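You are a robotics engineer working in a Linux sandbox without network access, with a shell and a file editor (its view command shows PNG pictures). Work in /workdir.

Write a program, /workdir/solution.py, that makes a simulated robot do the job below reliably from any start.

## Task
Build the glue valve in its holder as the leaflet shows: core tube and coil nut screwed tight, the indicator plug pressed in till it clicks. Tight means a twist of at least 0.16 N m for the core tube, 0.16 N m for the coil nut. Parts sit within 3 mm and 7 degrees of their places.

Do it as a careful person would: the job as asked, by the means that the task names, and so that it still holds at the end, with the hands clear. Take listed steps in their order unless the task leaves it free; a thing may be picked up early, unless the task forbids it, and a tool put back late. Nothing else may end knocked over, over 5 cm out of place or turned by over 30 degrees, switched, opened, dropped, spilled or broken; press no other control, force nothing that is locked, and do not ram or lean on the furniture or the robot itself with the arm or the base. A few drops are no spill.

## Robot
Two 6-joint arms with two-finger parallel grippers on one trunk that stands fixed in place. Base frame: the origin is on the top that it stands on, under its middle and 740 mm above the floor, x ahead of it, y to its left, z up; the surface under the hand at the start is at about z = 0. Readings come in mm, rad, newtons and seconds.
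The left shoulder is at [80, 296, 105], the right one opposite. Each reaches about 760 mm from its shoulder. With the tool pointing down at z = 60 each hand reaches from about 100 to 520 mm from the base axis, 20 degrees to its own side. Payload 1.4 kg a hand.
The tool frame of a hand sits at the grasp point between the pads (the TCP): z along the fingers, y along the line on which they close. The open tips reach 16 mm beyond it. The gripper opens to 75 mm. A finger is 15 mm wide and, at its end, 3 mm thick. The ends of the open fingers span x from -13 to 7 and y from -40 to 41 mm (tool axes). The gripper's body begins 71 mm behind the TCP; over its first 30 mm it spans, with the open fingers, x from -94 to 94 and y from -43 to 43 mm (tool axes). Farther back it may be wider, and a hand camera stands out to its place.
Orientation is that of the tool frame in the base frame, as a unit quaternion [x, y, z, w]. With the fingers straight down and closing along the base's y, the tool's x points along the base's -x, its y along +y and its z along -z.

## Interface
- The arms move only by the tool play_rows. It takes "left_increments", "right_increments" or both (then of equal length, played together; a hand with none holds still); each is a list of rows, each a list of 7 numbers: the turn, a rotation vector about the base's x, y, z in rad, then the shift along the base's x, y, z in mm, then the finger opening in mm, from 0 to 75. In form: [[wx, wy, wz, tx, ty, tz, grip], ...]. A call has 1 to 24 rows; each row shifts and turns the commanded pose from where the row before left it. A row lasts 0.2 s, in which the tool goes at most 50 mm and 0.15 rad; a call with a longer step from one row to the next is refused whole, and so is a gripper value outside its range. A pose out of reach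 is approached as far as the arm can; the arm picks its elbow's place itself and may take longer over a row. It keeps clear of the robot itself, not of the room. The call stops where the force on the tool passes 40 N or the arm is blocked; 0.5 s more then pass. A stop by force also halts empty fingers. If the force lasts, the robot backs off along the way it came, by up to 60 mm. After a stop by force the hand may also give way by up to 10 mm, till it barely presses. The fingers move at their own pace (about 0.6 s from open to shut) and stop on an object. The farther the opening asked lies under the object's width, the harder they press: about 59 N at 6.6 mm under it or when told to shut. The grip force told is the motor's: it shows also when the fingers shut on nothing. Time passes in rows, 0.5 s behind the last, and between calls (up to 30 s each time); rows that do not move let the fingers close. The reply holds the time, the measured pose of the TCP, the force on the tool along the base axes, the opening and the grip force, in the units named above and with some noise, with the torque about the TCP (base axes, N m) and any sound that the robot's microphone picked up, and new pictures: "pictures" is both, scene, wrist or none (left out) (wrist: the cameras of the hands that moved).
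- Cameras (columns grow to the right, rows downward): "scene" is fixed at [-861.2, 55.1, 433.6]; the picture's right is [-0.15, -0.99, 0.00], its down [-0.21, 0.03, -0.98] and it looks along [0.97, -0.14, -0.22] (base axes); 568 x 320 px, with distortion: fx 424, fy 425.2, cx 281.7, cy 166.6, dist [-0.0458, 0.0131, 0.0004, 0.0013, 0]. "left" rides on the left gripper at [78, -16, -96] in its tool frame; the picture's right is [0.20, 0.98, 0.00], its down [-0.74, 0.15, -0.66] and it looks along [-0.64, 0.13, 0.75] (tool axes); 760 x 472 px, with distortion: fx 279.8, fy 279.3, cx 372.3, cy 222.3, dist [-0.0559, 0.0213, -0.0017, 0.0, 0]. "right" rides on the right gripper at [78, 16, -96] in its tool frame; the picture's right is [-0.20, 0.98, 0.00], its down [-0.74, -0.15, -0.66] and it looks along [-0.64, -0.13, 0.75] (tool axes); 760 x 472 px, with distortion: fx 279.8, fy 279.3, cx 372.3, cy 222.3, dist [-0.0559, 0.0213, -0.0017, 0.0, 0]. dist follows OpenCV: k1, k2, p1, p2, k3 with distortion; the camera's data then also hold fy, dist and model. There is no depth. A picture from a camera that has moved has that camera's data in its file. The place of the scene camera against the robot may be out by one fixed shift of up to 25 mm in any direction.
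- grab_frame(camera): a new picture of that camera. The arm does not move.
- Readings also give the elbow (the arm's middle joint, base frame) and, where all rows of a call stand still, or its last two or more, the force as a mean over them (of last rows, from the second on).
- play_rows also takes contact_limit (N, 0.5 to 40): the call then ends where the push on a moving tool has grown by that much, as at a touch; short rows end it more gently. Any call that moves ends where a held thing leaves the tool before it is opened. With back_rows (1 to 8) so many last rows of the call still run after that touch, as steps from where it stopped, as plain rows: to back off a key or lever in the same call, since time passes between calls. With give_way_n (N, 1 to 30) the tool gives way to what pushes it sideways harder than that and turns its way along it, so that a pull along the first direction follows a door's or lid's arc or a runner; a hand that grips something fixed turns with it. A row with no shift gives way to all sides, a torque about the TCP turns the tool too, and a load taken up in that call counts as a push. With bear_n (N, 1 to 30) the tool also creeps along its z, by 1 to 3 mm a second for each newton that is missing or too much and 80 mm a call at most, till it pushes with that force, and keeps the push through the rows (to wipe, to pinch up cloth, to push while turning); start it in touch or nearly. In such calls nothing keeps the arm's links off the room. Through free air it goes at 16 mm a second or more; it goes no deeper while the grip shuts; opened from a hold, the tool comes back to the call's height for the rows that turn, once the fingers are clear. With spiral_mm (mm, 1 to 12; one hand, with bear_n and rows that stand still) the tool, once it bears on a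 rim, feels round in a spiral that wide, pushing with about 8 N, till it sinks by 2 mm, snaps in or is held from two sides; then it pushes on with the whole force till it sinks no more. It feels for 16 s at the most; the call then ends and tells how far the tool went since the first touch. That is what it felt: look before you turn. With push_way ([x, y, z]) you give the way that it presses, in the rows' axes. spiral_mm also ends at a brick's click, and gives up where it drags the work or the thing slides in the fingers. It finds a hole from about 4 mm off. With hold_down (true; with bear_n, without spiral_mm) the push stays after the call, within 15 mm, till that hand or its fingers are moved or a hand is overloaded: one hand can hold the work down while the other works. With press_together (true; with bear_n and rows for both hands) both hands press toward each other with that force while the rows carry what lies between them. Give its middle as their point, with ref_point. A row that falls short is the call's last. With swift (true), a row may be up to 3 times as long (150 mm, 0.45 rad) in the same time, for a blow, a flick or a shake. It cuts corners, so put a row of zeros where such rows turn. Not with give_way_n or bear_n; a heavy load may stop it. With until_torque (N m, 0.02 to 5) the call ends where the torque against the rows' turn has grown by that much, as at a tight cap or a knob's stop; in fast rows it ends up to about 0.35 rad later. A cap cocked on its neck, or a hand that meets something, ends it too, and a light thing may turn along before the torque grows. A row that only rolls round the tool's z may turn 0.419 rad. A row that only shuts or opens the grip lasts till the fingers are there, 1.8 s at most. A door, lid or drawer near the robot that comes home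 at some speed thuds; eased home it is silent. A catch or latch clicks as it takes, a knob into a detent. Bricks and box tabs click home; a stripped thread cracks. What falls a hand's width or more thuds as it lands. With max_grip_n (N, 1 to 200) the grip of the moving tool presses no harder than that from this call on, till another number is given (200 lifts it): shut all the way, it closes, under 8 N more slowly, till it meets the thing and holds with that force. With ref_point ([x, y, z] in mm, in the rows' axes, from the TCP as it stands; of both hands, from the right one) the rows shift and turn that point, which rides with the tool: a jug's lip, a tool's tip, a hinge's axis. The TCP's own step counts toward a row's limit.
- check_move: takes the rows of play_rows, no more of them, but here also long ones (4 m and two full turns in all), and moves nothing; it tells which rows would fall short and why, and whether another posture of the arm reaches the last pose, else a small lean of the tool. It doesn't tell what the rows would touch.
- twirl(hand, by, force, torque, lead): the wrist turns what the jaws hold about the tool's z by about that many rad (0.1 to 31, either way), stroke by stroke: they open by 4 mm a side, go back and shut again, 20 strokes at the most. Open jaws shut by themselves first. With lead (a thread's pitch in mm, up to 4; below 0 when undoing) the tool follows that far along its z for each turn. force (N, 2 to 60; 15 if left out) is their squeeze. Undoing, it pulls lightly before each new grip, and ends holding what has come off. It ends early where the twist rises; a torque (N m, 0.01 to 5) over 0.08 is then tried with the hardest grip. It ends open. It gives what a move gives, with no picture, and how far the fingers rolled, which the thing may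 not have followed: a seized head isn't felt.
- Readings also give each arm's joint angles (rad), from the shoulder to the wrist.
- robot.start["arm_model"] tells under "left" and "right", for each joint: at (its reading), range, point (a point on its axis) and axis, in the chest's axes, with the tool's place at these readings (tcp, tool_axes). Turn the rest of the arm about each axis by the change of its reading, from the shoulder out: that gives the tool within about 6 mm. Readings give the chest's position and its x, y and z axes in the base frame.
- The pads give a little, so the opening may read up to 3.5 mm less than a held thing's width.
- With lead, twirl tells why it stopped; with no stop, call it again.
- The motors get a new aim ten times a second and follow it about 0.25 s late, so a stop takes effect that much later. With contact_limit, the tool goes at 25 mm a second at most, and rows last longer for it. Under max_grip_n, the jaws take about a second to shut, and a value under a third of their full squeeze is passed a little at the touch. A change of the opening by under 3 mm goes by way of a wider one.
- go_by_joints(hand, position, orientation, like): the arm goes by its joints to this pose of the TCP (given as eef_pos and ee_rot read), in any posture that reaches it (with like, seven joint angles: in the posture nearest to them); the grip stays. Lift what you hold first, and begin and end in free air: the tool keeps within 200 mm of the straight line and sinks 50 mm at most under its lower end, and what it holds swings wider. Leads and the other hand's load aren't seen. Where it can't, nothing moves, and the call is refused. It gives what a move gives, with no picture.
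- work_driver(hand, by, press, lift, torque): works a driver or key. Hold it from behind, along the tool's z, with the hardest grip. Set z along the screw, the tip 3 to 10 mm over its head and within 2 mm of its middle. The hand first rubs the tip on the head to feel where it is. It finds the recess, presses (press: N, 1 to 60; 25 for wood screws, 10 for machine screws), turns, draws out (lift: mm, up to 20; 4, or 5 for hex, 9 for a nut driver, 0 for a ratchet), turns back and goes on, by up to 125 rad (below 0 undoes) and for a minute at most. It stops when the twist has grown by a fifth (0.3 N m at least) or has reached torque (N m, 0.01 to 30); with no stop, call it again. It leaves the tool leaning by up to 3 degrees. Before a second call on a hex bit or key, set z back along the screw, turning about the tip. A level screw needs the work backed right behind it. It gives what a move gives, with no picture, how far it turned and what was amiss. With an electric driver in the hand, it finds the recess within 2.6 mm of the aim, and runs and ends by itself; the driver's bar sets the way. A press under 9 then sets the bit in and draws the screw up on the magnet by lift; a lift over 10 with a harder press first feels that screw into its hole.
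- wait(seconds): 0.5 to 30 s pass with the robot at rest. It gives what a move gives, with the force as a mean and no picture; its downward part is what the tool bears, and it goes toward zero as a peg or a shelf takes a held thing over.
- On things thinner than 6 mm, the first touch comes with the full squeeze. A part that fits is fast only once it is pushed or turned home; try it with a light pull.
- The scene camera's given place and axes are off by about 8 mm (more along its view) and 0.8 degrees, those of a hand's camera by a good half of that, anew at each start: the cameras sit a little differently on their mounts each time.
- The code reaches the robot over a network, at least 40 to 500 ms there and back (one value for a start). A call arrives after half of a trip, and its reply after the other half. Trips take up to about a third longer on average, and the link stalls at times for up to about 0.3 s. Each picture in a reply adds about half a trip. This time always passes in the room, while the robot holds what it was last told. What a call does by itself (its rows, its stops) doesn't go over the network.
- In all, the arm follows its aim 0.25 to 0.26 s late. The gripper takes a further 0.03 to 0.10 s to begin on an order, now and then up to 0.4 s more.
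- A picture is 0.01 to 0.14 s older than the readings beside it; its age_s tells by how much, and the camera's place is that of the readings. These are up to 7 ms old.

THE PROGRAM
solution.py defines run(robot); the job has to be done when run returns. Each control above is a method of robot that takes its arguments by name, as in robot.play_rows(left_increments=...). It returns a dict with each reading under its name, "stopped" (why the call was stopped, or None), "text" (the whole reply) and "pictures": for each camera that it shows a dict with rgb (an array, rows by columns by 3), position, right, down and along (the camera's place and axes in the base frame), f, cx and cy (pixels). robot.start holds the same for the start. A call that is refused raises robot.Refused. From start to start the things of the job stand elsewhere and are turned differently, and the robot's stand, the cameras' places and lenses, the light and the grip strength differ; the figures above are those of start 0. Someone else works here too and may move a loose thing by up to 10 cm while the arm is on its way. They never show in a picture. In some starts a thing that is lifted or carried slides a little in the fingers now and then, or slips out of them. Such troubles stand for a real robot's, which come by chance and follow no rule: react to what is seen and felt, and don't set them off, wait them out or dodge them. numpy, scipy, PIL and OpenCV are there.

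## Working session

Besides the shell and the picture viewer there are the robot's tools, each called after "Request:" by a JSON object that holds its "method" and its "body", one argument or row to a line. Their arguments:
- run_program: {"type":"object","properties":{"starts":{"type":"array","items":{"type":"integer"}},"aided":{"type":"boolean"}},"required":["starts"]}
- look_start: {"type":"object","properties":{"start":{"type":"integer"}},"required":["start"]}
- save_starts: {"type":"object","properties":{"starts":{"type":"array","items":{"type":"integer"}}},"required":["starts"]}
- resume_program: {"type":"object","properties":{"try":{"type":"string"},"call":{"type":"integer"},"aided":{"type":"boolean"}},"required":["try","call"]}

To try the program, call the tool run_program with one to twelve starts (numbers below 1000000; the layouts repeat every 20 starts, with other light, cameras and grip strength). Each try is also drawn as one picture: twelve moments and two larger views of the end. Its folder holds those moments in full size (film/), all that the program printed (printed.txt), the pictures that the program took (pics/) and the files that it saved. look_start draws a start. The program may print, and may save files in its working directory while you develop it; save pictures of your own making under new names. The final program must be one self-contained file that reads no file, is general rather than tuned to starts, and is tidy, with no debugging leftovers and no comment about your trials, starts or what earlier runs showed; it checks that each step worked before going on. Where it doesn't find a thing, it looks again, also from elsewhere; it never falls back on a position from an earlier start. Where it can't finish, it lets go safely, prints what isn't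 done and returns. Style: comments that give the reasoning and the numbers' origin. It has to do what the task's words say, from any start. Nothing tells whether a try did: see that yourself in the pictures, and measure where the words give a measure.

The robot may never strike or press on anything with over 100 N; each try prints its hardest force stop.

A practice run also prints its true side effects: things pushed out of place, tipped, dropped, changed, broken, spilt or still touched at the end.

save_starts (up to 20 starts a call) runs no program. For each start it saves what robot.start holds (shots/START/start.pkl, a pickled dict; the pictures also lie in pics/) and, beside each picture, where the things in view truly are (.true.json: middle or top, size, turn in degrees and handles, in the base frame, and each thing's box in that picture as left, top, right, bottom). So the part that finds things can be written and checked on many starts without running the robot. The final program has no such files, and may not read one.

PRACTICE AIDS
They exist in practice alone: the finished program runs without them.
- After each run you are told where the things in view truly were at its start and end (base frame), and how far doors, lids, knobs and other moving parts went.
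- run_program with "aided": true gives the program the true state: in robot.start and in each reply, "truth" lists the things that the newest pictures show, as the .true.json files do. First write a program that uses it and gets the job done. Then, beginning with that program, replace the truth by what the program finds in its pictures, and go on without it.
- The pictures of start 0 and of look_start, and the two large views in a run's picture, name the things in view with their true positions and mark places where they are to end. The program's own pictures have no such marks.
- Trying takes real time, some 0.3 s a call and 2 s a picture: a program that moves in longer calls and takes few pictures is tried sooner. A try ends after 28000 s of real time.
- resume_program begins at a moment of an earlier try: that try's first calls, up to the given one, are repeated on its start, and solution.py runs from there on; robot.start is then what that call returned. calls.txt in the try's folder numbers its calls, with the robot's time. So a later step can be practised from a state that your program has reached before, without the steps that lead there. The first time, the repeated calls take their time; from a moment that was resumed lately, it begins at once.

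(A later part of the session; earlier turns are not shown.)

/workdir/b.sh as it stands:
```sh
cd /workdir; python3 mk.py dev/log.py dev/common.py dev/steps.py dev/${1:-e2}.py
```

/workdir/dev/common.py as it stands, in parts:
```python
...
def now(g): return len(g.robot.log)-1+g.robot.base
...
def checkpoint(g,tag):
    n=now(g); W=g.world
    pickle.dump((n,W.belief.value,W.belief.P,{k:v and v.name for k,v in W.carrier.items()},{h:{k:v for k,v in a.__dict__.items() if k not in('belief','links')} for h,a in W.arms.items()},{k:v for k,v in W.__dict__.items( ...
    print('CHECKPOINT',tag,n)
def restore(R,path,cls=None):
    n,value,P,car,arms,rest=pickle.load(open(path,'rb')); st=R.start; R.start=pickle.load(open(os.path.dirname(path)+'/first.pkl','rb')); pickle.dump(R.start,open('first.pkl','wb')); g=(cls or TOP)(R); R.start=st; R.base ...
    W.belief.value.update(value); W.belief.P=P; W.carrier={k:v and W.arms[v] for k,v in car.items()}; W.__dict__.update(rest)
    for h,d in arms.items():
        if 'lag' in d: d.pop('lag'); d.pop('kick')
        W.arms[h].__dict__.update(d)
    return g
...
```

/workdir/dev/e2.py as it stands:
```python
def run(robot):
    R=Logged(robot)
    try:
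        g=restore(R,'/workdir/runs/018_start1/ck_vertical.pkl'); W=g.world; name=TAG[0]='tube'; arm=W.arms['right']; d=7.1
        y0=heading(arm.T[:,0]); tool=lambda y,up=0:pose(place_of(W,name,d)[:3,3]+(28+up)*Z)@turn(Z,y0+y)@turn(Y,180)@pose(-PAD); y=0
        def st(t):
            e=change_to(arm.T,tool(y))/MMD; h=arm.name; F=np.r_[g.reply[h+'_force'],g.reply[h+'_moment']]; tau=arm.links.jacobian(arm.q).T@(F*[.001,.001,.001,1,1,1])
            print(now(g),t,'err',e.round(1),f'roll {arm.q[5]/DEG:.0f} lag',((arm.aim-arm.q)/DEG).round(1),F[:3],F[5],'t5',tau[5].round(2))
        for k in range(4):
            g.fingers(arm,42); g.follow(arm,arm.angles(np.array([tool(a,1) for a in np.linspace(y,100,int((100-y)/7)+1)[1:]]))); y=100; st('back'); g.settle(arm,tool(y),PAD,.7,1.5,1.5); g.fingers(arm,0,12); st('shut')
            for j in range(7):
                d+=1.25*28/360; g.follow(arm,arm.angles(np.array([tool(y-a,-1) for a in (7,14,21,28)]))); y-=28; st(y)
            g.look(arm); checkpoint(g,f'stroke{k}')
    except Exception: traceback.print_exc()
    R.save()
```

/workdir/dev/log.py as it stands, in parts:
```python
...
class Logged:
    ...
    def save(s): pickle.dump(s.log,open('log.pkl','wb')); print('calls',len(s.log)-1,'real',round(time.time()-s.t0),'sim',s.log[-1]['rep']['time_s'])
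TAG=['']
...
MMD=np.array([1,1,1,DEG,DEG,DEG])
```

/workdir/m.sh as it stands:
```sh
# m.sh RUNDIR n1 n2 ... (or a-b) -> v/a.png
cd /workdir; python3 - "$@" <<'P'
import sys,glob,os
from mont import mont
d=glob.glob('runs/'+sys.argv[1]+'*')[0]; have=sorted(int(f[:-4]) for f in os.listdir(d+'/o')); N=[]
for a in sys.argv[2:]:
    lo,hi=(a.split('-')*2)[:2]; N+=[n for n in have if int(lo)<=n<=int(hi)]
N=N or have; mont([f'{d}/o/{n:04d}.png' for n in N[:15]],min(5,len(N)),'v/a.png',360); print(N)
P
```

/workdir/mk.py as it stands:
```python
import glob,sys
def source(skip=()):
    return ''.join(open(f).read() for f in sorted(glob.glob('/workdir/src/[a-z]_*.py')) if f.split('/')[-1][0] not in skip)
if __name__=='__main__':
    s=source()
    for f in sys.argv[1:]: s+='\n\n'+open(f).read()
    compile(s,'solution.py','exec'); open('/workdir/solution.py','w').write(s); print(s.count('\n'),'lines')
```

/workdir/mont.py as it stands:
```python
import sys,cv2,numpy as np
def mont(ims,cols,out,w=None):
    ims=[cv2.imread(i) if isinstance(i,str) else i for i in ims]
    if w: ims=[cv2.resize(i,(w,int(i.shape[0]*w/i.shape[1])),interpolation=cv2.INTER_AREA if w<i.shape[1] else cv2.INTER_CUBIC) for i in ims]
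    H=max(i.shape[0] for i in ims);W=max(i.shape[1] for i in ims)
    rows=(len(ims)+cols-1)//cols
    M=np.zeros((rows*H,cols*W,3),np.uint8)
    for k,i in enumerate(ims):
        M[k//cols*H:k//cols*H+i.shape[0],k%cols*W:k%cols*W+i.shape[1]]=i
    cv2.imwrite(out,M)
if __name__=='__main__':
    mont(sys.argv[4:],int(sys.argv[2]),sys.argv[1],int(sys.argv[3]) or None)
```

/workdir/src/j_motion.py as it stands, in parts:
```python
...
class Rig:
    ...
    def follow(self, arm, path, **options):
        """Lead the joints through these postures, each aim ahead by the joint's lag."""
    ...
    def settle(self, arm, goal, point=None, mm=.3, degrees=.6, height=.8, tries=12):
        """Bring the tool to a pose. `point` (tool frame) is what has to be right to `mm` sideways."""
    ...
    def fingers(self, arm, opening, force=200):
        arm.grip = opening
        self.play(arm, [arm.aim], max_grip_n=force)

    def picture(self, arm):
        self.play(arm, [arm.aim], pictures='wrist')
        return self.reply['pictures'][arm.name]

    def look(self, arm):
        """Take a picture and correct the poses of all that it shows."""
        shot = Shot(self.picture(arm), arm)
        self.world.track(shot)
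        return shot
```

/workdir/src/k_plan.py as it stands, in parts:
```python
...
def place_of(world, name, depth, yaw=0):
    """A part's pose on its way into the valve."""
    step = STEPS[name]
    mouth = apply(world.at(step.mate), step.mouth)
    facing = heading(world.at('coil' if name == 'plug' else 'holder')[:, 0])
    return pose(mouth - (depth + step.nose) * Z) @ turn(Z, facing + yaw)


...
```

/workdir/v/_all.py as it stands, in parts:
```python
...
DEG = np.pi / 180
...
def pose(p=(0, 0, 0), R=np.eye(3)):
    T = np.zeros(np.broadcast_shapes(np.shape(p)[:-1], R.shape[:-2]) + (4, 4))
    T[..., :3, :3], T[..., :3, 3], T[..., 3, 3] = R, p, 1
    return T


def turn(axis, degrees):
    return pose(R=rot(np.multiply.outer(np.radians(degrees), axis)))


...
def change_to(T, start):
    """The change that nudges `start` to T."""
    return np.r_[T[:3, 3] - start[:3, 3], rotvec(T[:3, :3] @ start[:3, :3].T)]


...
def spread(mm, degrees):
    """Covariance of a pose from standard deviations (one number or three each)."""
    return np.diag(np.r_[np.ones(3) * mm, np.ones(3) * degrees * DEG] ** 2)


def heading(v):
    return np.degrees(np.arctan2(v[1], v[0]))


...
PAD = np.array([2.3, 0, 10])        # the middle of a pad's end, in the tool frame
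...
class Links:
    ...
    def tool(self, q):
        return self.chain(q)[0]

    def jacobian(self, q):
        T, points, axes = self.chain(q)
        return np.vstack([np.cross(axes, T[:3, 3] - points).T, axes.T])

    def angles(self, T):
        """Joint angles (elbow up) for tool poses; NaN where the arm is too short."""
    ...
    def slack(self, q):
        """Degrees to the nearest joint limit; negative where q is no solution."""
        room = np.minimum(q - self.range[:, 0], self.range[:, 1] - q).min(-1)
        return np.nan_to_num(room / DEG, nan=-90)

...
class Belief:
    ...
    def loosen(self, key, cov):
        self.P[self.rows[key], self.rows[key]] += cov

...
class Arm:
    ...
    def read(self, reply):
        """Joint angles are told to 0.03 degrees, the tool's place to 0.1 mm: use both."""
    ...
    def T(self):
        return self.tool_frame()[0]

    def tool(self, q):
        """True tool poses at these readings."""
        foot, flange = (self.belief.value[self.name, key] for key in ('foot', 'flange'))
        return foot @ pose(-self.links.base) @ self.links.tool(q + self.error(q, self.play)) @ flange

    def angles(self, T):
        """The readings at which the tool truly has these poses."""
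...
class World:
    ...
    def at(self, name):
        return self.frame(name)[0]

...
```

View /workdir/start0/pics/000_scene.png

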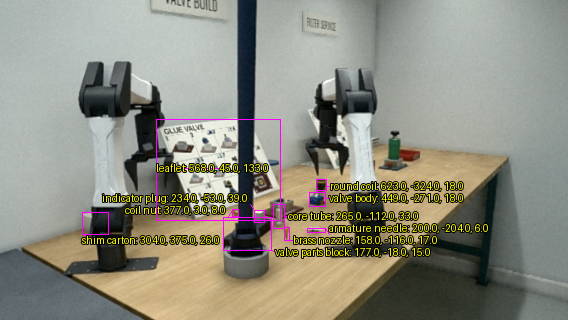

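```bash
cd /workdir; ls v runs; cat runs/019_start1/printed.txt | tail -30; cat u10.py | head -60; cat shots/1/pics/*scene.true.json | head -c 2500
```

```text
runs:
002_start1
003_start1
004_start1
005_start1
006_start1
007_start1
008_start0
008_start1
008_start2
008_start3
008_start4
008_start5
008_start6
008_start7
008_start8
008_start9
009_start10
009_start11
009_start12
009_start13
009_start14
009_start15
009_start16
009_start17
009_start18
009_start19
010_start1
010_start4
011_start1
012_start1
013_start1
014_start1
015_start1
016_start1
017_start1
018_start1
019_start1

v:
_all.py
a.png
b.png
cal1.pkl
he.pkl
he1.pkl
hold.pkl
moves.pkl
p1.txt
p2.txt
r5.pkl
Traceback (most recent call last):
  File "solution.py", line 1470, in run
    g.fingers(arm,42); g.follow(arm,arm.angles(np.array([tool(a,1) for a in np.linspace(y,100,int((100-y)/7)+1)[1:]]))); y=100; st('back'); g.settle(arm,tool(y),PAD,.7,1.5,1.5); g.fingers(arm,0,12); st('shut')
                       ~~~~~~~~^^^^^^^^^^^^^^^^^^^^^^^^^^^^^^^^^^^^^^^^^^^^^^^^^^^^^^^^^^^^^^^^^^^^^^^^^^^^^^^^^^^^^^^^
  File "solution.py", line 951, in follow
    return self.play(arm, aims + aims[-1:], **options)
           ~~~~~~~~~^^^^^^^^^^^^^^^^^^^^^^^^^^^^^^^^^^
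  File "solution.py", line 1415, in play
    q,aim=arm.q.copy(),arm.aim.copy(); r=_play(g,arm,aims,**k); g.robot.log[-1]['play']=(arm.name,q,aim,np.array(aims),arm.q.copy(),g.held_by(arm),sys._getframe(1).f_code.co_name); return r
                                         ~~~~~^^^^^^^^^^^^^^^^
  File "solution.py", line 931, in play
    self.call('play_rows', **{arm.name + '_increments': rows[first:first + 24]}, **options)
    ~~~~~~~~~^^^^^^^^^^^^^^^^^^^^^^^^^^^^^^^^^^^^^^^^^^^^^^^^^^^^^^^^^^^^^^^^^^^^^^^^^^^^^^
  File "solution.py", line 916, in call
    self.reply = getattr(self.robot, control)(**arguments)
                 ~~~~~~~~~~~~~~~~~~~~~~~~~~~~^^^^^^^^^^^^^
  File "solution.py", line 1333, in f
    rep=getattr(s._r,k)(**a); s.log.append(dict(call=k,args=a,rep=rep,h=a.get('camera'),tag=TAG[0]))
Refused: row 17 steps farther than a row can; nothing moved
calls 1 real 1 sim 551.6
from lib import *
from shapes import truth_pose
H={0:(397,-130,-44),1:(379,-169,-90),2:(383,134,-90),3:(335,-19,-90),4:(373,-73,-90),5:(327,31,-90),6:(378,-135,-45),7:(368,36,-90),8:(368,133,-90),9:(390,-162,-90),10:(365,35,-90),11:(375,-169,-90),12:(303,-62,-45),13:(376,134,-90),14:(367,-75,-90),15:(377,23,-90),16:(327,27,-90),17:(330,-22,-90),18:(374,123,-90),19:(385,22,-90)}
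def truths(s):
    T={}
    for e in survey(s)[::-1]:
        for t in e['rep'].get('truth') or []: T[t['name']]=t
    return T
if __name__=='__main__':
  ims=[]
  for s in range(20):
    T=truths(s); Th=pose((*H[s][:2],0))@turn(Z,H[s][2]); l=T['leaflet']; im=np.full((400,480,3),255,np.uint8)
    px=lambda p:(int(240-p[1]*.4),int(385-p[0]*.45))
    def rect(c,sz,yaw,col): cv2.polylines(im,[np.array([px(apply(pose((c[0],c[1],0))@turn(Z,yaw),(a*sz[0]/2,b*sz[1]/2,0))) for a,b in((1,1),(1,-1),(-1,-1),(-1,1))])],True,col)
    rect(H[s],(124,88),H[s][2],(0,0,160))
    for n,t in T.items():
        rect(t['centre'],t['size'] if t['tilt']<45 else (13,48),t['yaw'],(0,0,0)); cv2.putText(im,n.split()[-1][:4],px(t['centre']),0,.4,(200,0,0))
    for y in(300,-300): cv2.ellipse(im,px((60,y)),(int(450*.4),int(450*.45)),0,0,360,(0,200,0)); cv2.circle(im,px((60,y)),10,(0,200,0))
    cv2.putText(im,str(s),(5,25),0,.8,(0,0,255),2); cv2.rectangle(im,(0,0),(479,399),(99,99,99)); ims.append(im)
    print(s,apply(inv(Th),l['centre'])[:2].round(),l['yaw']-H[s][2],end=' | ')
  mont(ims,4,'v/a.png')
{"time_s": 0.0, "things": [{"name": "valve body", "centre": [300.0, -29.0, 18.0], "size": [50.0, 36.0, 36.0], "yaw": -7.0, "tilt": 0, "foot_top_z": [0.0, 36.0], "box": [266, 215, 294, 237]}, {"name": "brass nozzle", "centre": [322.0, -193.0, 17.0], "size": [13.0, 13.0, 34.0], "yaw": -150.0, "tilt": 0, "foot_top_z": [0.0, 34.0], "box": [281, 194, 286, 208]}, {"name": "armature needle", "centre": [388.0, 204.0, 6.0], "size": [13.0, 13.0, 48.0], "yaw": -157.0, "tilt": 90, "foot_top_z": [0.0, 13.0], "box": [188, 273, 197, 289]}, {"name": "return spring", "centre": [444.0, -7.0, 33.0], "size": [12.0, 12.0, 18.0], "yaw": -88.0, "tilt": 0, "foot_top_z": [24.0, 42.0], "box": [203, 211, 210, 219]}, {"name": "round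 coil", "centre": [396.0, -423.0, 18.0], "size": [63.0, 36.0, 36.0], "yaw": -64.0, "tilt": 0, "foot_top_z": [0.0, 36.0], "box": [265, 169, 279, 184]}, {"name": "core tube", "centre": [267.0, 41.0, 33.0], "size": [30.0, 30.0, 65.0], "yaw": 31.0, "tilt": 0, "foot_top_z": [0.0, 65.0], "box": [281, 214, 298, 252]}, {"name": "coil nut", "centre": [270.0, -185.0, 8.0], "size": [26.0, 26.0, 16.0], "yaw": -136.0, "tilt": 0, "foot_top_z": [0.0, 16.0], "box": [299, 203, 311, 212]}, {"name": "indicator plug", "centre": [446.0, -51.0, 39.0], "size": [22.0, 18.0, 35.0], "yaw": -88.0, "tilt": 0, "foot_top_z": [21.0, 56.0], "box": [207, 197, 218, 213]}, {"name": "leaflet", "centre": [613.0, -111.0, 133.0], "size": [420.0, 193.0, 265.0], "yaw": -93.0, "tilt": 0, "foot_top_z": [0.0, 265.0], "box": [53, 92, 225, 249]}, {"name": "shim carton", "centre": [680.0, 250.0, 26.0], "size": [95.0, 62.0, 52.0], "yaw": -90.0, "tilt": 0, "foot_top_z": [0.0, 52.0], "box": [-16, 235, 45, 296]}, {"name": "valve parts block", "centre": [443.0, 15.0, 15.0], "size": [180.0, 52.0, 30.0], "yaw": -88.0, "tilt": 0, "foot_top_z": [0.0, 30.0], "box": [173, 207, 228, 256]}]}
```

```bash
cd /workdir; cat > w1.py <<'E'
from lib import *
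import os
exec(open('dev/log.py').read()); exec(open('dev/common.py').read()); exec(open('dev/steps.py').read())
class Fake:
    start=None; Refused=Exception
os.chdir('/workdir/v')
R=Logged(Fake()) if 0 else Fake()
g=restore(R,'/workdir/runs/018_start1/ck_vertical.pkl'); W=g.world; name='tube'; arm=W.arms['right']; d=7.1
y0=heading(arm.T[:,0]); tool=lambda y,up=0:pose(place_of(W,name,d)[:3,3]+(28+up)*Z)@turn(Z,y0+y)@turn(Y,180)@pose(-PAD); y=0
print(arm.q/DEG, arm.links.range/DEG, W.at('holder')[:3,3], arm.links.links, arm.links.base)
for y in range(-130,131,20):
    q=arm.angles(tool(y,1)); print(y,q/DEG,arm.links.slack(q))
E
python3 w1.py
```

```text
[21.78 26.   80.35 74.16  1.27  7.39] [[-148.  173.]
 [ -88.  118.]
 [   2.  175.]
 [ -88.   88.]
 [ -88.   88.]
 [-118.  118.]] [ 378.5  -169.99    0.07] [[ 20.     0.    40.9 ]
 [  0.01   0.   264.01]
 [-59.97  -0.   244.95]
 [ -0.07   0.    73.98]
 [ 43.99   0.   166.32]] [  59.9 -300.2   64.2]
-130 [ 27.46  24.4   82.59  73.86   1.23 -36.93] 14.140056207707463
-110 [ 29.15  21.7   86.41  72.67   1.21 -55.24] 15.329172411139066
-90 [ 30.22  18.42  90.89  71.42   1.15 -74.17] 16.577921037319264
-70 [ 30.46  14.9   95.48  70.32   1.08 -93.93] 17.681776514546517
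-50 [  29.74   11.55   99.66   69.5     0.98 -114.65] 3.351771494563989
-30 [  28.01    8.77  102.97   69.01    0.87 -136.38] -18.37545703029761
-10 [  25.44    6.98  105.03   68.81    0.77 -158.95] -40.95443175632246
10 [ 22.39   6.48 105.6   68.84   0.7  178.  ] -59.99588685146884
30 [ 19.4    7.35 104.62  69.05   0.66 155.01] -37.01025024895986
50 [ 16.99   9.44 102.21  69.47   0.68 132.6 ] -14.600953089758596
70 [ 15.49  12.42  98.63  70.14   0.73 111.1 ] 6.901079871250942
90 [15.   15.86 94.29 71.07  0.8  90.61] 16.926861934069823
110 [15.45 19.35 89.68 72.2   0.89 71.06] 15.797292204821641
130 [16.68 22.5  85.32 73.38  0.99 52.29] 14.620352261667325
```

```bash
cd /workdir; sed -i 's/y0=heading(arm.T\[:,0\])/y0=heading(-arm.T[:,0])/' dev/e2.py; ./b.sh
```

```text
1475 lines
```

Request:
{"method": "resume_program", "body": {
  "try": "018_start1",
  "call": 293,
  "aided": true
}}

```text
start 1: the program ran to its end; ended at 669 s after 58 calls; force stops 0; side effects: gv tube is still touched; picture: runs/020_start1/film.png
truly, at the start (base frame, mm): valve body middle [300.0, -29.0, 18.0], turned -7.0 degrees; brass nozzle middle [322.0, -193.0, 17.0], turned -150.0 degrees; armature needle middle [388.0, 204.0, 6.0], turned -157.0 degrees; return spring middle [444.0, -7.0, 33.0], turned -88.0 degrees; round coil middle [396.0, -423.0, 18.0], turned -64.0 degrees; core tube middle [267.0, 41.0, 33.0], turned 31.0 degrees; coil nut middle [270.0, -185.0, 8.0], turned -136.0 degrees; indicator plug middle [446.0, -51.0, 39.0], turned -88.0 degrees; leaflet middle [613.0, -111.0, 133.0], turned -93.0 degrees; shim carton middle [680.0, 250.0, 26.0], turned -90.0 degrees; valve parts block middle [443.0, 15.0, 15.0], turned -88.0 degrees
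truly, at the end (base frame, mm): valve body middle [375.0, -177.0, 44.0], turned -91.0 degrees; round coil middle [396.0, -423.0, 18.0], turned -64.0 degrees; core tube middle [375.0, -170.0, 85.0], turned -163.0 degrees; coil nut middle [270.0, -185.0, 8.0], turned -136.0 degrees; indicator plug middle [446.0, -51.0, 39.0], turned -88.0 degrees; valve parts block middle [443.0, 15.0, 15.0], turned -88.0 degrees; leaflet middle [613.0, -111.0, 133.0], turned -93.0 degrees; exchange valve middle [295.0, 720.0, 23.0], turned -90.0 degrees
0.8 -1.4  0.2 -0.2 -0.3 -0.7] roll -83 lag [ 0.1 -1.   0.3 -0.1  0.3 -1.5] [3.2 1.  1.5] -0.07 t5 -0.08
329 shut err [-0.6 -0.1 -0.5 -0.  -0.1  0.1] roll -84 lag [-0.1 -0.1 -0.  -0.1  0.1 -0.1] [2.  1.5 1. ] -0.01 t5 -0.1
330 72 err [-0.8  0.4 -0.5 -0.1  0.1  1. ] roll -58 lag [-0.3  1.1 -1.2  0.5 -0.2  1.4] [-1.3 -1.8  0.3] 0.08 t5 -0.03
331 44 err [-0.9  0.4 -0.5 -0.3  0.   0.7] roll -32 lag [-0.6  1.  -1.2  0.5 -0.2  1.2] [-2.9 -1.3 -0.1] 0.08 t5 -0.0
332 16 err [-0.9  0.6 -0.4 -0.1  0.3  0.9] roll -7 lag [-0.5  0.8 -0.8  0.2 -0.6  1.3] [-3.1 -1.7 -0.4] 0.1 t5 -0.09
333 -12 err [-1.   1.  -0.1 -0.1 -0.3  0.6] roll 18 lag [-0.6 -1.   0.5 -0.4 -0.3  1. ] [ 3.4 -0.1  1.5] 0.06 t5 -0.08
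334 -40 err [-0.1  0.9 -0.4  0.  -0.2  0.7] roll 43 lag [-0.5 -1.3  0.8 -0.5 -0.7  1.2] [2.1 0.9 1.1] 0.05 t5 0.02
335 -68 err [ 0.3  0.6 -0.6  0.  -0.2  0.8] roll 69 lag [-0.4 -1.4  1.  -0.5 -0.8  1.3] [2.2 0.4 1.3] 0.07 t5 0.02
336 -96 err [-0.2  0.7 -0.3  0.  -0.6  0.8] roll 96 lag [-0.5 -0.9  0.5 -0.1 -1.   1.3] [2.6 0.3 2.2] 0.05 t5 0.06
337 r run tube hol=0.62/0.8 tub=0.39/2.1 bod=0.67/1.0 | xy [-0.14 -0.07] depth 7.2 sd [0.13 0.15 0.17] z 53.8 tilt 0.1 | true [375, -170, 86] foot 53 tilt 0 yaw 31
CHECKPOINT stroke2 337
340 back err [-0.3 -2.2  0.8 -0.2 -0.3 -0.7] roll -83 lag [ 0.3 -1.   0.4 -0.2  0.3 -1.3] [2.4 1.1 1.2] -0.04 t5 -0.08
343 shut err [-0.  -0.   0.   0.5 -0.1  0.3] roll -84 lag [ 0. -0. -0. -0.  0. -0.] [-0.1  0.9  1. ] 0.02 t5 -0.03
344 72 err [-1.3 -0.  -0.3 -0.5 -0.3  1.1] roll -58 lag [-0.5  1.4 -1.7  0.9  0.   1.4] [-1.9 -2.   0.1] 0.05 t5 0.03
345 44 err [-1.3  0.2 -0.3  0.1 -0.2  1. ] roll -32 lag [-0.5  1.5 -1.7  1.  -0.7  1.5] [-2.7 -1.   0.3] 0.06 t5 0.02
346 16 err [-0.9  0.3 -0.1 -0.1 -0.1  0.7] roll -7 lag [-0.5  1.2 -1.3  0.7 -0.2  1.2] [-4.2 -2.2 -0.1] 0.04 t5 -0.03
347 -12 err [-0.3  0.7 -0.2 -0.  -0.1  0.5] roll 18 lag [-0.5 -1.4  0.9 -0.7 -0.8  1. ] [ 3.6 -0.5  2.3] 0.05 t5 -0.08
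348 -40 err [ 0.1  0.7  0.   0.  -0.2  0.8] roll 43 lag [-0.5 -1.4  1.  -0.6 -0.8  1.3] [2.2 0.4 2.1] 0.09 t5 -0.03
349 -68 err [ 0.2  0.7 -0.1 -0.  -0.5  0.6] roll 69 lag [-0.5 -1.1  0.8 -0.3 -1.   1.1] [2.9 0.4 1. ] 0.07 t5 0.04
350 -96 err [ 0.4  0.4 -0.2 -0.1 -0.2  0.6] roll 96 lag [-0.4 -1.4  1.1 -0.6 -0.9  1.2] [ 2.2 -0.2  1.6] 0.07 t5 0.02
351 r run tube hol=0.63/0.9 tub=0.33/1.6 bod=0.68/1.0 | xy [-0.14 -0.07] depth 7.2 sd [0.13 0.15 0.17] z 53.8 tilt 0.1 | true [375, -170, 85] foot 53 tilt 0 yaw -163
CHECKPOINT stroke3 351
calls 58 real 154 sim 669.1
```

```bash
cd /workdir; head -c -2300 runs/020_start1/printed.txt | cut -c1-170; ./m.sh 020
```

```text
295 back err [-2.4  0.4 -1.1  0.3  0.2 -0.2] roll -84 lag [ 0.2 -1.   0.  -0.  -0.5 -1.2] [2.8 2.2 1.1] -0.06 t5 -0.09
301 shut err [-0.3 -0.2 -0.3  0.  -0.4  0.1] roll -84 lag [-0.1 -0.  -0.  -0.1 -0.  -0. ] [-0.2 -0.6  1. ] 0.0 t5 0.02
302 72 err [-1.2  0.5 -0.7 -0.  -0.1  1.1] roll -58 lag [-0.3  1.4 -1.7  0.9 -0.9  1.5] [-1.9 -2.1  0.2] 0.08 t5 -0.0
303 44 err [-0.8  0.  -0.5 -0.  -0.1  1.1] roll -32 lag [-0.5  1.3 -1.5  0.9 -0.1  1.6] [-2.8 -1.7 -0.1] 0.05 t5 0.02
304 16 err [-1.2  0.5 -0.4 -0.1 -0.1  0.8] roll -7 lag [-0.6  1.3 -1.5  0.8 -0.2  1.2] [-2.6 -0.8 -0.7] 0.04 t5 -0.01
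305 -12 err [ 0.   0.5 -0.6  0.4 -0.2  0.8] roll 17 lag [-0.3 -1.2  0.6 -0.2 -0.4  1.4] [3.3 1.3 2.8] 0.08 t5 -0.03
306 -40 err [ 0.1  0.  -0.6 -0.  -0.4  0.9] roll 43 lag [-0.4 -1.2  0.7 -0.3  0.5  1.4] [3.4 1.2 2.2] 0.08 t5 0.03
307 -68 err [ 0.   0.2 -0.6 -0.1 -0.4  1. ] roll 68 lag [-0.4 -1.2  0.7 -0.3 -0.8  1.5] [3.2 0.8 2.2] 0.03 t5 0.1
308 -96 err [ 0.2 -0.2 -0.6  0.1 -0.5  0.8] roll 96 lag [-0.3 -1.   0.5 -0.  -0.9  1.5] [2.3 0.6 1.9] 0.06 t5 0.04
309 r run tube hol=0.62/0.9 tub=0.52/1.7 bod=0.66/0.9 | xy [-0.08  0.03] depth 7.1 sd [0.16 0.16 0.19] z 53.9 tilt 0.2 | true [375, -170, 87] foot 54 tilt 0 yaw 60
CHECKPOINT stroke0 309
312 back err [-1.  -2.   0.1 -0.3 -0.3 -0.7] roll -83 lag [ 0.1 -1.   0.2 -0.1  0.3 -1.5] [2.6 1.4 1.3] -0.05 t5 -0.08
316 shut err [-0.4  0.1 -0.4  0.2 -0.3 -0. ] roll -84 lag [-0.  -0.  -0.  -0.  -0.1 -0. ] [ 0.5 -0.4  1.5] 0.04 t5 -0.05
317 72 err [-0.8  0.3 -0.1 -0.5 -0.1  1. ] roll -58 lag [-0.5  1.  -1.2  0.5  0.2  1.2] [-2.4 -1.9 -0.7] 0.08 t5 0.02
318 44 err [-0.7 -0.  -0.2  0.1  0.   1. ] roll -32 lag [-0.4  1.3 -1.4  0.7 -0.6  1.6] [-2.  -0.9  0.6] 0.07 t5 -0.02
319 16 err [-1.1  0.4 -0.2 -0.  -0.2  0.8] roll -7 lag [-0.6  1.3 -1.5  0.9 -0.3  1.2] [-2.6 -0.5  0. ] 0.05 t5 -0.01
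320 -12 err [ 0.   0.5 -0.3  0.3 -0.   0.8] roll 17 lag [-0.3 -1.4  0.9 -0.6 -0.4  1.4] [4.3 0.6 2.5] 0.05 t5 -0.04
321 -40 err [-0.1  0.3 -0.2 -0.1 -0.4  0.8] roll 43 lag [-0.5 -1.2  0.7 -0.4  0.5  1.3] [2.1 0.3 2.2] 0.04 t5 0.01
322 -68 err [ 0.   0.5 -0.3  0.  -0.3  1. ] roll 68 lag [-0.4 -1.3  0.9 -0.4 -0.7  1.5] [ 2.  -0.6  0.9] 0.04 t5 0.01
323 -96 err [ 0.1  0.6 -0.3 -0.  -0.3  0.7] roll 96 lag [-0.4 -1.2  0.9 -0.4 -0.9  1.2] [2.8 0.7 0.7] 0.07 t5 0.06
324 r run tube hol=0.63/0.7 tub=0.47/2.5 bod=0.66/0.8 | xy [-0.11  0.  ] depth 7.2 sd [0.14 0.16 0.18] z 53.8 tilt 0.1 | true [375, -170, 86] foot 54 tilt 0 yaw -133
CHECKPOINT stroke1 324
327 back err [-0.8 -1.4  0.2 -0.2 -0.3 -0.7] roll -83 lag [ 0.1 -1.   0.3 -0.1  0.3 -1.5] [3.2 1.  1.5] -0.07 t5 -0.08
329 shut err [-0.6 -0.1 -0.5 -0.  -0.1  0.1] roll -84 lag [-0.1 -0.1 -0.  -0.1  0.1 -0.1] [2.  1
[309, 324, 337, 351]
```

View /workdir/v/a.png

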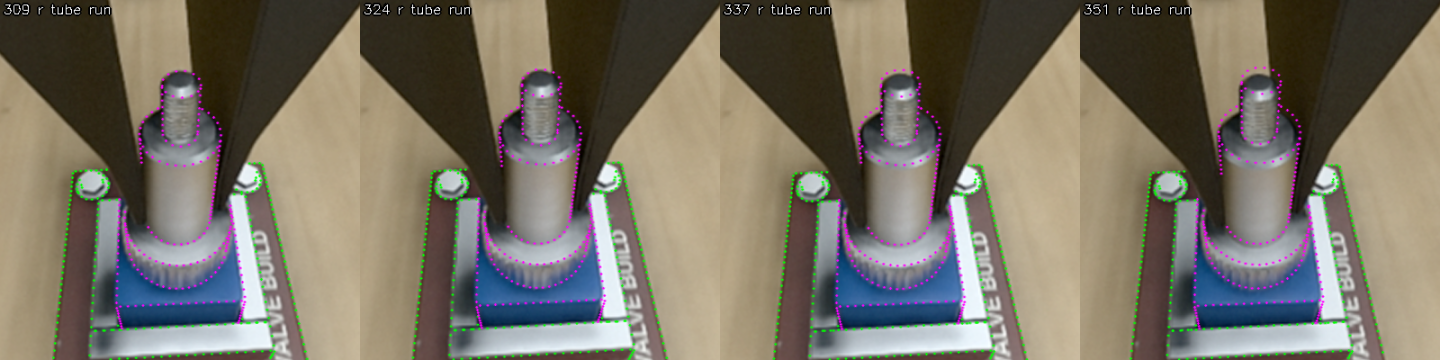

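```bash
cd /workdir; cat > dev/e2.py <<'E'
def run(robot):
    R=Logged(robot)
    try:
        g=restore(R,'/workdir/runs/020_start1/ck_stroke3.pkl'); W=g.world; name=TAG[0]='tube'; arm=W.arms['right']; d=8.7
        y0=heading(-arm.T[:,0])+96; tool=lambda y,up=0:pose(place_of(W,name,d)[:3,3]+(28+up)*Z)@turn(Z,y0+y)@turn(Y,180)@pose(-PAD); y=-96
        def st(t):
            e=change_to(arm.T,tool(y))/MMD; h=arm.name; F=np.r_[g.reply[h+'_force'],g.reply[h+'_moment']]; tau=arm.links.jacobian(arm.q).T@(F*[.001,.001,.001,1,1,1])
            print(now(g),t,f'roll {arm.q[5]/DEG:.0f} lag',((arm.aim-arm.q)/DEG).round(1)[[0,5]],F[5],'t5',tau[5].round(2),arm.opening,g.reply[h+'_grasp_force'])
        for k in range(4):
            g.fingers(arm,42); g.follow(arm,arm.angles(np.array([tool(a,1) for a in np.linspace(y,100,int((100-y)/7)+1)[1:]]))); y=100; g.settle(arm,tool(y),PAD,.7,1.5,1.5); g.fingers(arm,0,12); st('shut')
            for j in range(7):
                g.follow(arm,arm.angles(np.array([tool(y-a,-1) for a in (7,14,21,28)]))); y-=28; st(y)
            W.belief.loosen(name,spread((0,0,1),0)); g.look(arm); checkpoint(g,f'stroke{k}')
    except Exception: traceback.print_exc()
    R.save()
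E
./b.sh
```

```text
1475 lines
```

Request:
{"method": "resume_program", "body": {
  "try": "020_start1",
  "call": 351,
  "aided": true
}}

```text
start 1: the program ran to its end; ended at 802 s after 65 calls; force stops 0; side effects: gv tube is still touched; picture: runs/021_start1/film.png
truly, at the start (base frame, mm): valve body middle [300.0, -29.0, 18.0], turned -7.0 degrees; brass nozzle middle [322.0, -193.0, 17.0], turned -150.0 degrees; armature needle middle [388.0, 204.0, 6.0], turned -157.0 degrees; return spring middle [444.0, -7.0, 33.0], turned -88.0 degrees; round coil middle [396.0, -423.0, 18.0], turned -64.0 degrees; core tube middle [267.0, 41.0, 33.0], turned 31.0 degrees; coil nut middle [270.0, -185.0, 8.0], turned -136.0 degrees; indicator plug middle [446.0, -51.0, 39.0], turned -88.0 degrees; leaflet middle [613.0, -111.0, 133.0], turned -93.0 degrees; shim carton middle [680.0, 250.0, 26.0], turned -90.0 degrees; valve parts block middle [443.0, 15.0, 15.0], turned -88.0 degrees
truly, at the end (base frame, mm): valve body middle [375.0, -177.0, 44.0], turned -91.0 degrees; round coil middle [396.0, -423.0, 18.0], turned -64.0 degrees; core tube middle [375.0, -170.0, 85.0], turned 5.0 degrees; coil nut middle [270.0, -185.0, 8.0], turned -136.0 degrees; indicator plug middle [446.0, -51.0, 39.0], turned -88.0 degrees; valve parts block middle [443.0, 15.0, 15.0], turned -88.0 degrees; leaflet middle [613.0, -111.0, 133.0], turned -93.0 degrees; exchange valve middle [295.0, 720.0, 23.0], turned -90.0 degrees
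.6 15.3
360 72 roll -58 lag [-0.4  1.1] 0.05 t5 0.04 17.6 15.2
361 44 roll -32 lag [-0.5  1.3] 0.02 t5 0.01 17.6 15.5
362 16 roll -8 lag [-0.4  1.5] 0.05 t5 -0.04 17.6 15.4
363 -12 roll 17 lag [-0.7  1.1] 0.01 t5 0.0 17.6 15.5
364 -40 roll 42 lag [-0.4  1.2] 0.06 t5 -0.01 17.6 15.7
365 -68 roll 69 lag [-0.6  1. ] 0.05 t5 0.07 17.6 15.7
366 -96 roll 95 lag [-0.5  1.7] 0.11 t5 -0.01 17.6 15.6
367 r run tube hol=0.64/0.9 bod=0.68/1.1 tub=0.48/2.5 | xy [-0.14 -0.1 ] depth 9.4 sd [0.12 0.15 0.36] z 51.6 tilt 0.1 | true [375, -170, 85] foot 52 tilt 0 yaw 5
CHECKPOINT stroke0 367
372 shut roll -84 lag [-0.1 -0.3] 0.02 t5 -0.02 17.6 9.5
373 72 roll -58 lag [-0.7  1.2] 0.11 t5 -0.01 17.6 10.6
374 44 roll -32 lag [-0.6  1.1] 0.1 t5 -0.04 17.6 11.0
375 16 roll -7 lag [-0.6  1.1] 0.02 t5 0.01 17.8 10.8
376 -12 roll 17 lag [-0.4  1.3] 0.09 t5 -0.13 17.8 10.1
377 -40 roll 42 lag [-0.7  1.2] 0.06 t5 0.01 17.8 10.6
378 -68 roll 68 lag [-0.5  1.5] 0.1 t5 0.01 17.8 10.4
379 -96 roll 96 lag [-0.7  1.1] 0.11 t5 0.02 17.6 10.5
380 r run tube hol=0.64/1.2 bod=0.67/1.0 tub=0.42/1.1 | xy [-0.13 -0.12] depth 9.7 sd [0.12 0.14 0.37] z 51.3 tilt 0.1 | true [375, -170, 85] foot 52 tilt 0 yaw 5
CHECKPOINT stroke1 380
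386 shut roll -84 lag [-0.1 -0.5] -0.04 t5 -0.04 17.4 14.7
387 72 roll -57 lag [-0.6  0.6] 0.1 t5 -0.05 17.6 10.6
388 44 roll -32 lag [-0.5  1.3] 0.08 t5 -0.06 17.6 11.0
389 16 roll -7 lag [-0.6  1.1] 0.07 t5 -0.05 17.8 10.8
390 -12 roll 17 lag [-0.5  1.3] 0.06 t5 -0.03 17.8 11.1
391 -40 roll 43 lag [-0.6  1. ] 0.08 t5 -0.03 17.8 10.5
392 -68 roll 68 lag [-0.9  1.2] 0.09 t5 -0.0 17.8 11.0
393 -96 roll 96 lag [-0.6  1.2] 0.12 t5 -0.03 17.8 10.8
394 r run tube hol=0.64/1.0 bod=0.64/0.9 tub=0.45/1.1 | xy [-0.11 -0.14] depth 9.9 sd [0.11 0.14 0.37] z 51.1 tilt 0.1 | true [375, -170, 85] foot 52 tilt 0 yaw 5
CHECKPOINT stroke2 394
408 shut roll -84 lag [-0.2 -0.2] 0.03 t5 -0.07 17.4 14.4
409 72 roll -57 lag [-0.7  0.6] 0.1 t5 0.07 17.6 10.7
410 44 roll -32 lag [-0.5  1. ] 0.07 t5 -0.03 17.6 10.2
411 16 roll -7 lag [-0.5  1.1] 0.1 t5 -0.15 17.8 11.2
412 -12 roll 18 lag [-0.6  1. ] 0.08 t5 -0.06 17.8 10.9
413 -40 roll 43 lag [-0.6  1. ] 0.11 t5 -0.04 17.8 10.8
414 -68 roll 69 lag [-0.8  0.9] 0.12 t5 -0.02 17.8 10.9
415 -96 roll 96 lag [-0.6  0.9] 0.1 t5 0.04 17.8 11.1
416 r run tube hol=0.64/0.9 bod=0.66/1.0 tub=0.52/1.0 | xy [-0.1  -0.17] depth 9.9 sd [0.11 0.14 0.37] z 51.1 tilt 0.1 | true [375, -170, 85] foot 52 tilt 0 yaw 5
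CHECKPOINT stroke3 416
calls 65 real 166 sim 801.3
```

```bash
cd /workdir; cat > dev/e2.py <<'E'
def run(robot):
    R=Logged(robot)
    try:
        g=restore(R,'/workdir/runs/021_start1/ck_stroke3.pkl'); W=g.world; name=TAG[0]='tube'; arm=W.arms['right']; d=9.7
        y0=heading(-arm.T[:,0])+96; tool=lambda y,up=0:pose(place_of(W,name,d)[:3,3]+(28+up)*Z)@turn(Z,y0+y)@turn(Y,180)@pose(-PAD); y=-96
        def st(t):
            e=change_to(arm.T,tool(y))/MMD; h=arm.name; F=np.r_[g.reply[h+'_force'],g.reply[h+'_moment']]; tau=arm.links.jacobian(arm.q).T@(F*[.001,.001,.001,1,1,1])
            print(now(g),t,f'roll {arm.q[5]/DEG:.1f} lag',((arm.aim-arm.q)/DEG).round(1)[[0,5]],F[5],'t5',tau[5].round(2),arm.opening,g.reply[h+'_grasp_force'],R.truth.get('tube',{}).get('yaw'))
        g.fingers(arm,42); g.follow(arm,arm.angles(np.array([tool(a,1) for a in np.linspace(y,60,int((60-y)/7)+1)[1:]]))); y=60; g.settle(arm,tool(y),PAD,.7,1.5,1.5); g.fingers(arm,0); g.picture(arm); st('shut'); checkpoint(g,'hard')
        for j in range(22):
            y-=2 if j<10 else 6; g.follow(arm,arm.angles(np.array([tool(y)])),pictures='wrist'); st(y)
    except Exception: traceback.print_exc()
    R.save()
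E
./b.sh
```

```text
1473 lines
```

Request:
{"method": "resume_program", "body": {
  "try": "021_start1",
  "call": 416,
  "aided": true
}}

```text
start 1: the program ran to its end; ended at 851 s after 32 calls; force stops 0; side effects: gv tube is still touched; picture: runs/022_start1/film.png
truly, at the start (base frame, mm): valve body middle [300.0, -29.0, 18.0], turned -7.0 degrees; brass nozzle middle [322.0, -193.0, 17.0], turned -150.0 degrees; armature needle middle [388.0, 204.0, 6.0], turned -157.0 degrees; return spring middle [444.0, -7.0, 33.0], turned -88.0 degrees; round coil middle [396.0, -423.0, 18.0], turned -64.0 degrees; core tube middle [267.0, 41.0, 33.0], turned 31.0 degrees; coil nut middle [270.0, -185.0, 8.0], turned -136.0 degrees; indicator plug middle [446.0, -51.0, 39.0], turned -88.0 degrees; leaflet middle [613.0, -111.0, 133.0], turned -93.0 degrees; shim carton middle [680.0, 250.0, 26.0], turned -90.0 degrees; valve parts block middle [443.0, 15.0, 15.0], turned -88.0 degrees
truly, at the end (base frame, mm): valve body middle [375.0, -177.0, 44.0], turned -91.0 degrees; round coil middle [396.0, -423.0, 18.0], turned -64.0 degrees; core tube middle [375.0, -170.0, 85.0], turned -17.0 degrees; coil nut middle [270.0, -185.0, 8.0], turned -136.0 degrees; indicator plug middle [446.0, -51.0, 39.0], turned -88.0 degrees; valve parts block middle [443.0, 15.0, 15.0], turned -88.0 degrees; leaflet middle [613.0, -111.0, 133.0], turned -93.0 degrees; exchange valve middle [295.0, 720.0, 23.0], turned -90.0 degrees
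426 shut roll -46.0 lag [-0.1 -0.1] 0.02 t5 -0.03 17.0 55.8 6.0
CHECKPOINT hard 426
427 58 roll -44.9 lag [-0.5  1.2] 0.1 t5 -0.15 17.0 56.1 5.0
428 56 roll -43.3 lag [-0.6  1.4] 0.14 t5 -0.11 17.0 55.5 3.0
429 54 roll -41.2 lag [-0.6  1.1] 0.17 t5 -0.09 17.0 55.4 1.0
430 52 roll -39.7 lag [-0.6  1.4] 0.2 t5 -0.21 17.0 56.0 -1.0
431 50 roll -38.0 lag [-0.6  1.5] 0.24 t5 -0.15 17.0 56.1 -2.0
432 48 roll -36.3 lag [-0.7  1.7] 0.25 t5 -0.23 17.0 56.3 -4.0
433 46 roll -34.5 lag [-0.7  1.6] 0.26 t5 -0.17 17.0 56.0 -6.0
434 44 roll -32.9 lag [-0.7  1.8] 0.32 t5 -0.26 17.0 56.3 -8.0
435 42 roll -31.4 lag [-0.7  2.1] 0.29 t5 -0.26 17.0 56.3 -9.0
436 40 roll -29.6 lag [-0.7  2.1] 0.32 t5 -0.23 17.0 55.3 -10.0
437 34 roll -24.5 lag [-0.8  2.4] 0.33 t5 -0.27 17.2 56.0 -11.0
438 28 roll -18.4 lag [-0.7  1.6] 0.23 t5 -0.27 17.2 56.2 -11.0
439 22 roll -13.4 lag [-0.8  1.9] 0.23 t5 -0.24 17.0 55.8 -11.0
440 16 roll -8.4 lag [-0.7  2.2] 0.32 t5 -0.35 17.0 55.9 -11.0
441 10 roll -3.3 lag [-0.8  2.4] 0.34 t5 -0.38 17.0 56.2 -11.0
442 4 roll 1.9 lag [-0.8  2.5] 0.35 t5 -0.39 17.2 56.2 -14.0
443 -2 roll 7.4 lag [-0.8  2.3] 0.33 t5 -0.38 17.0 55.8 -17.0
444 -8 roll 13.1 lag [-0.7  1.8] 0.26 t5 -0.24 17.2 56.0 -17.0
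445 -14 roll 18.5 lag [-0.7  1.8] 0.26 t5 -0.37 17.0 55.9 -17.0
446 -20 roll 23.7 lag [-0.7  1.9] 0.3 t5 -0.25 17.0 56.3 -17.0
447 -26 roll 28.8 lag [-0.8  2.1] 0.34 t5 -0.29 17.2 56.1 -17.0
448 -32 roll 34.0 lag [-0.9  2.4] 0.27 t5 -0.22 17.0 55.7 -17.0
calls 32 real 88 sim 851.0
```

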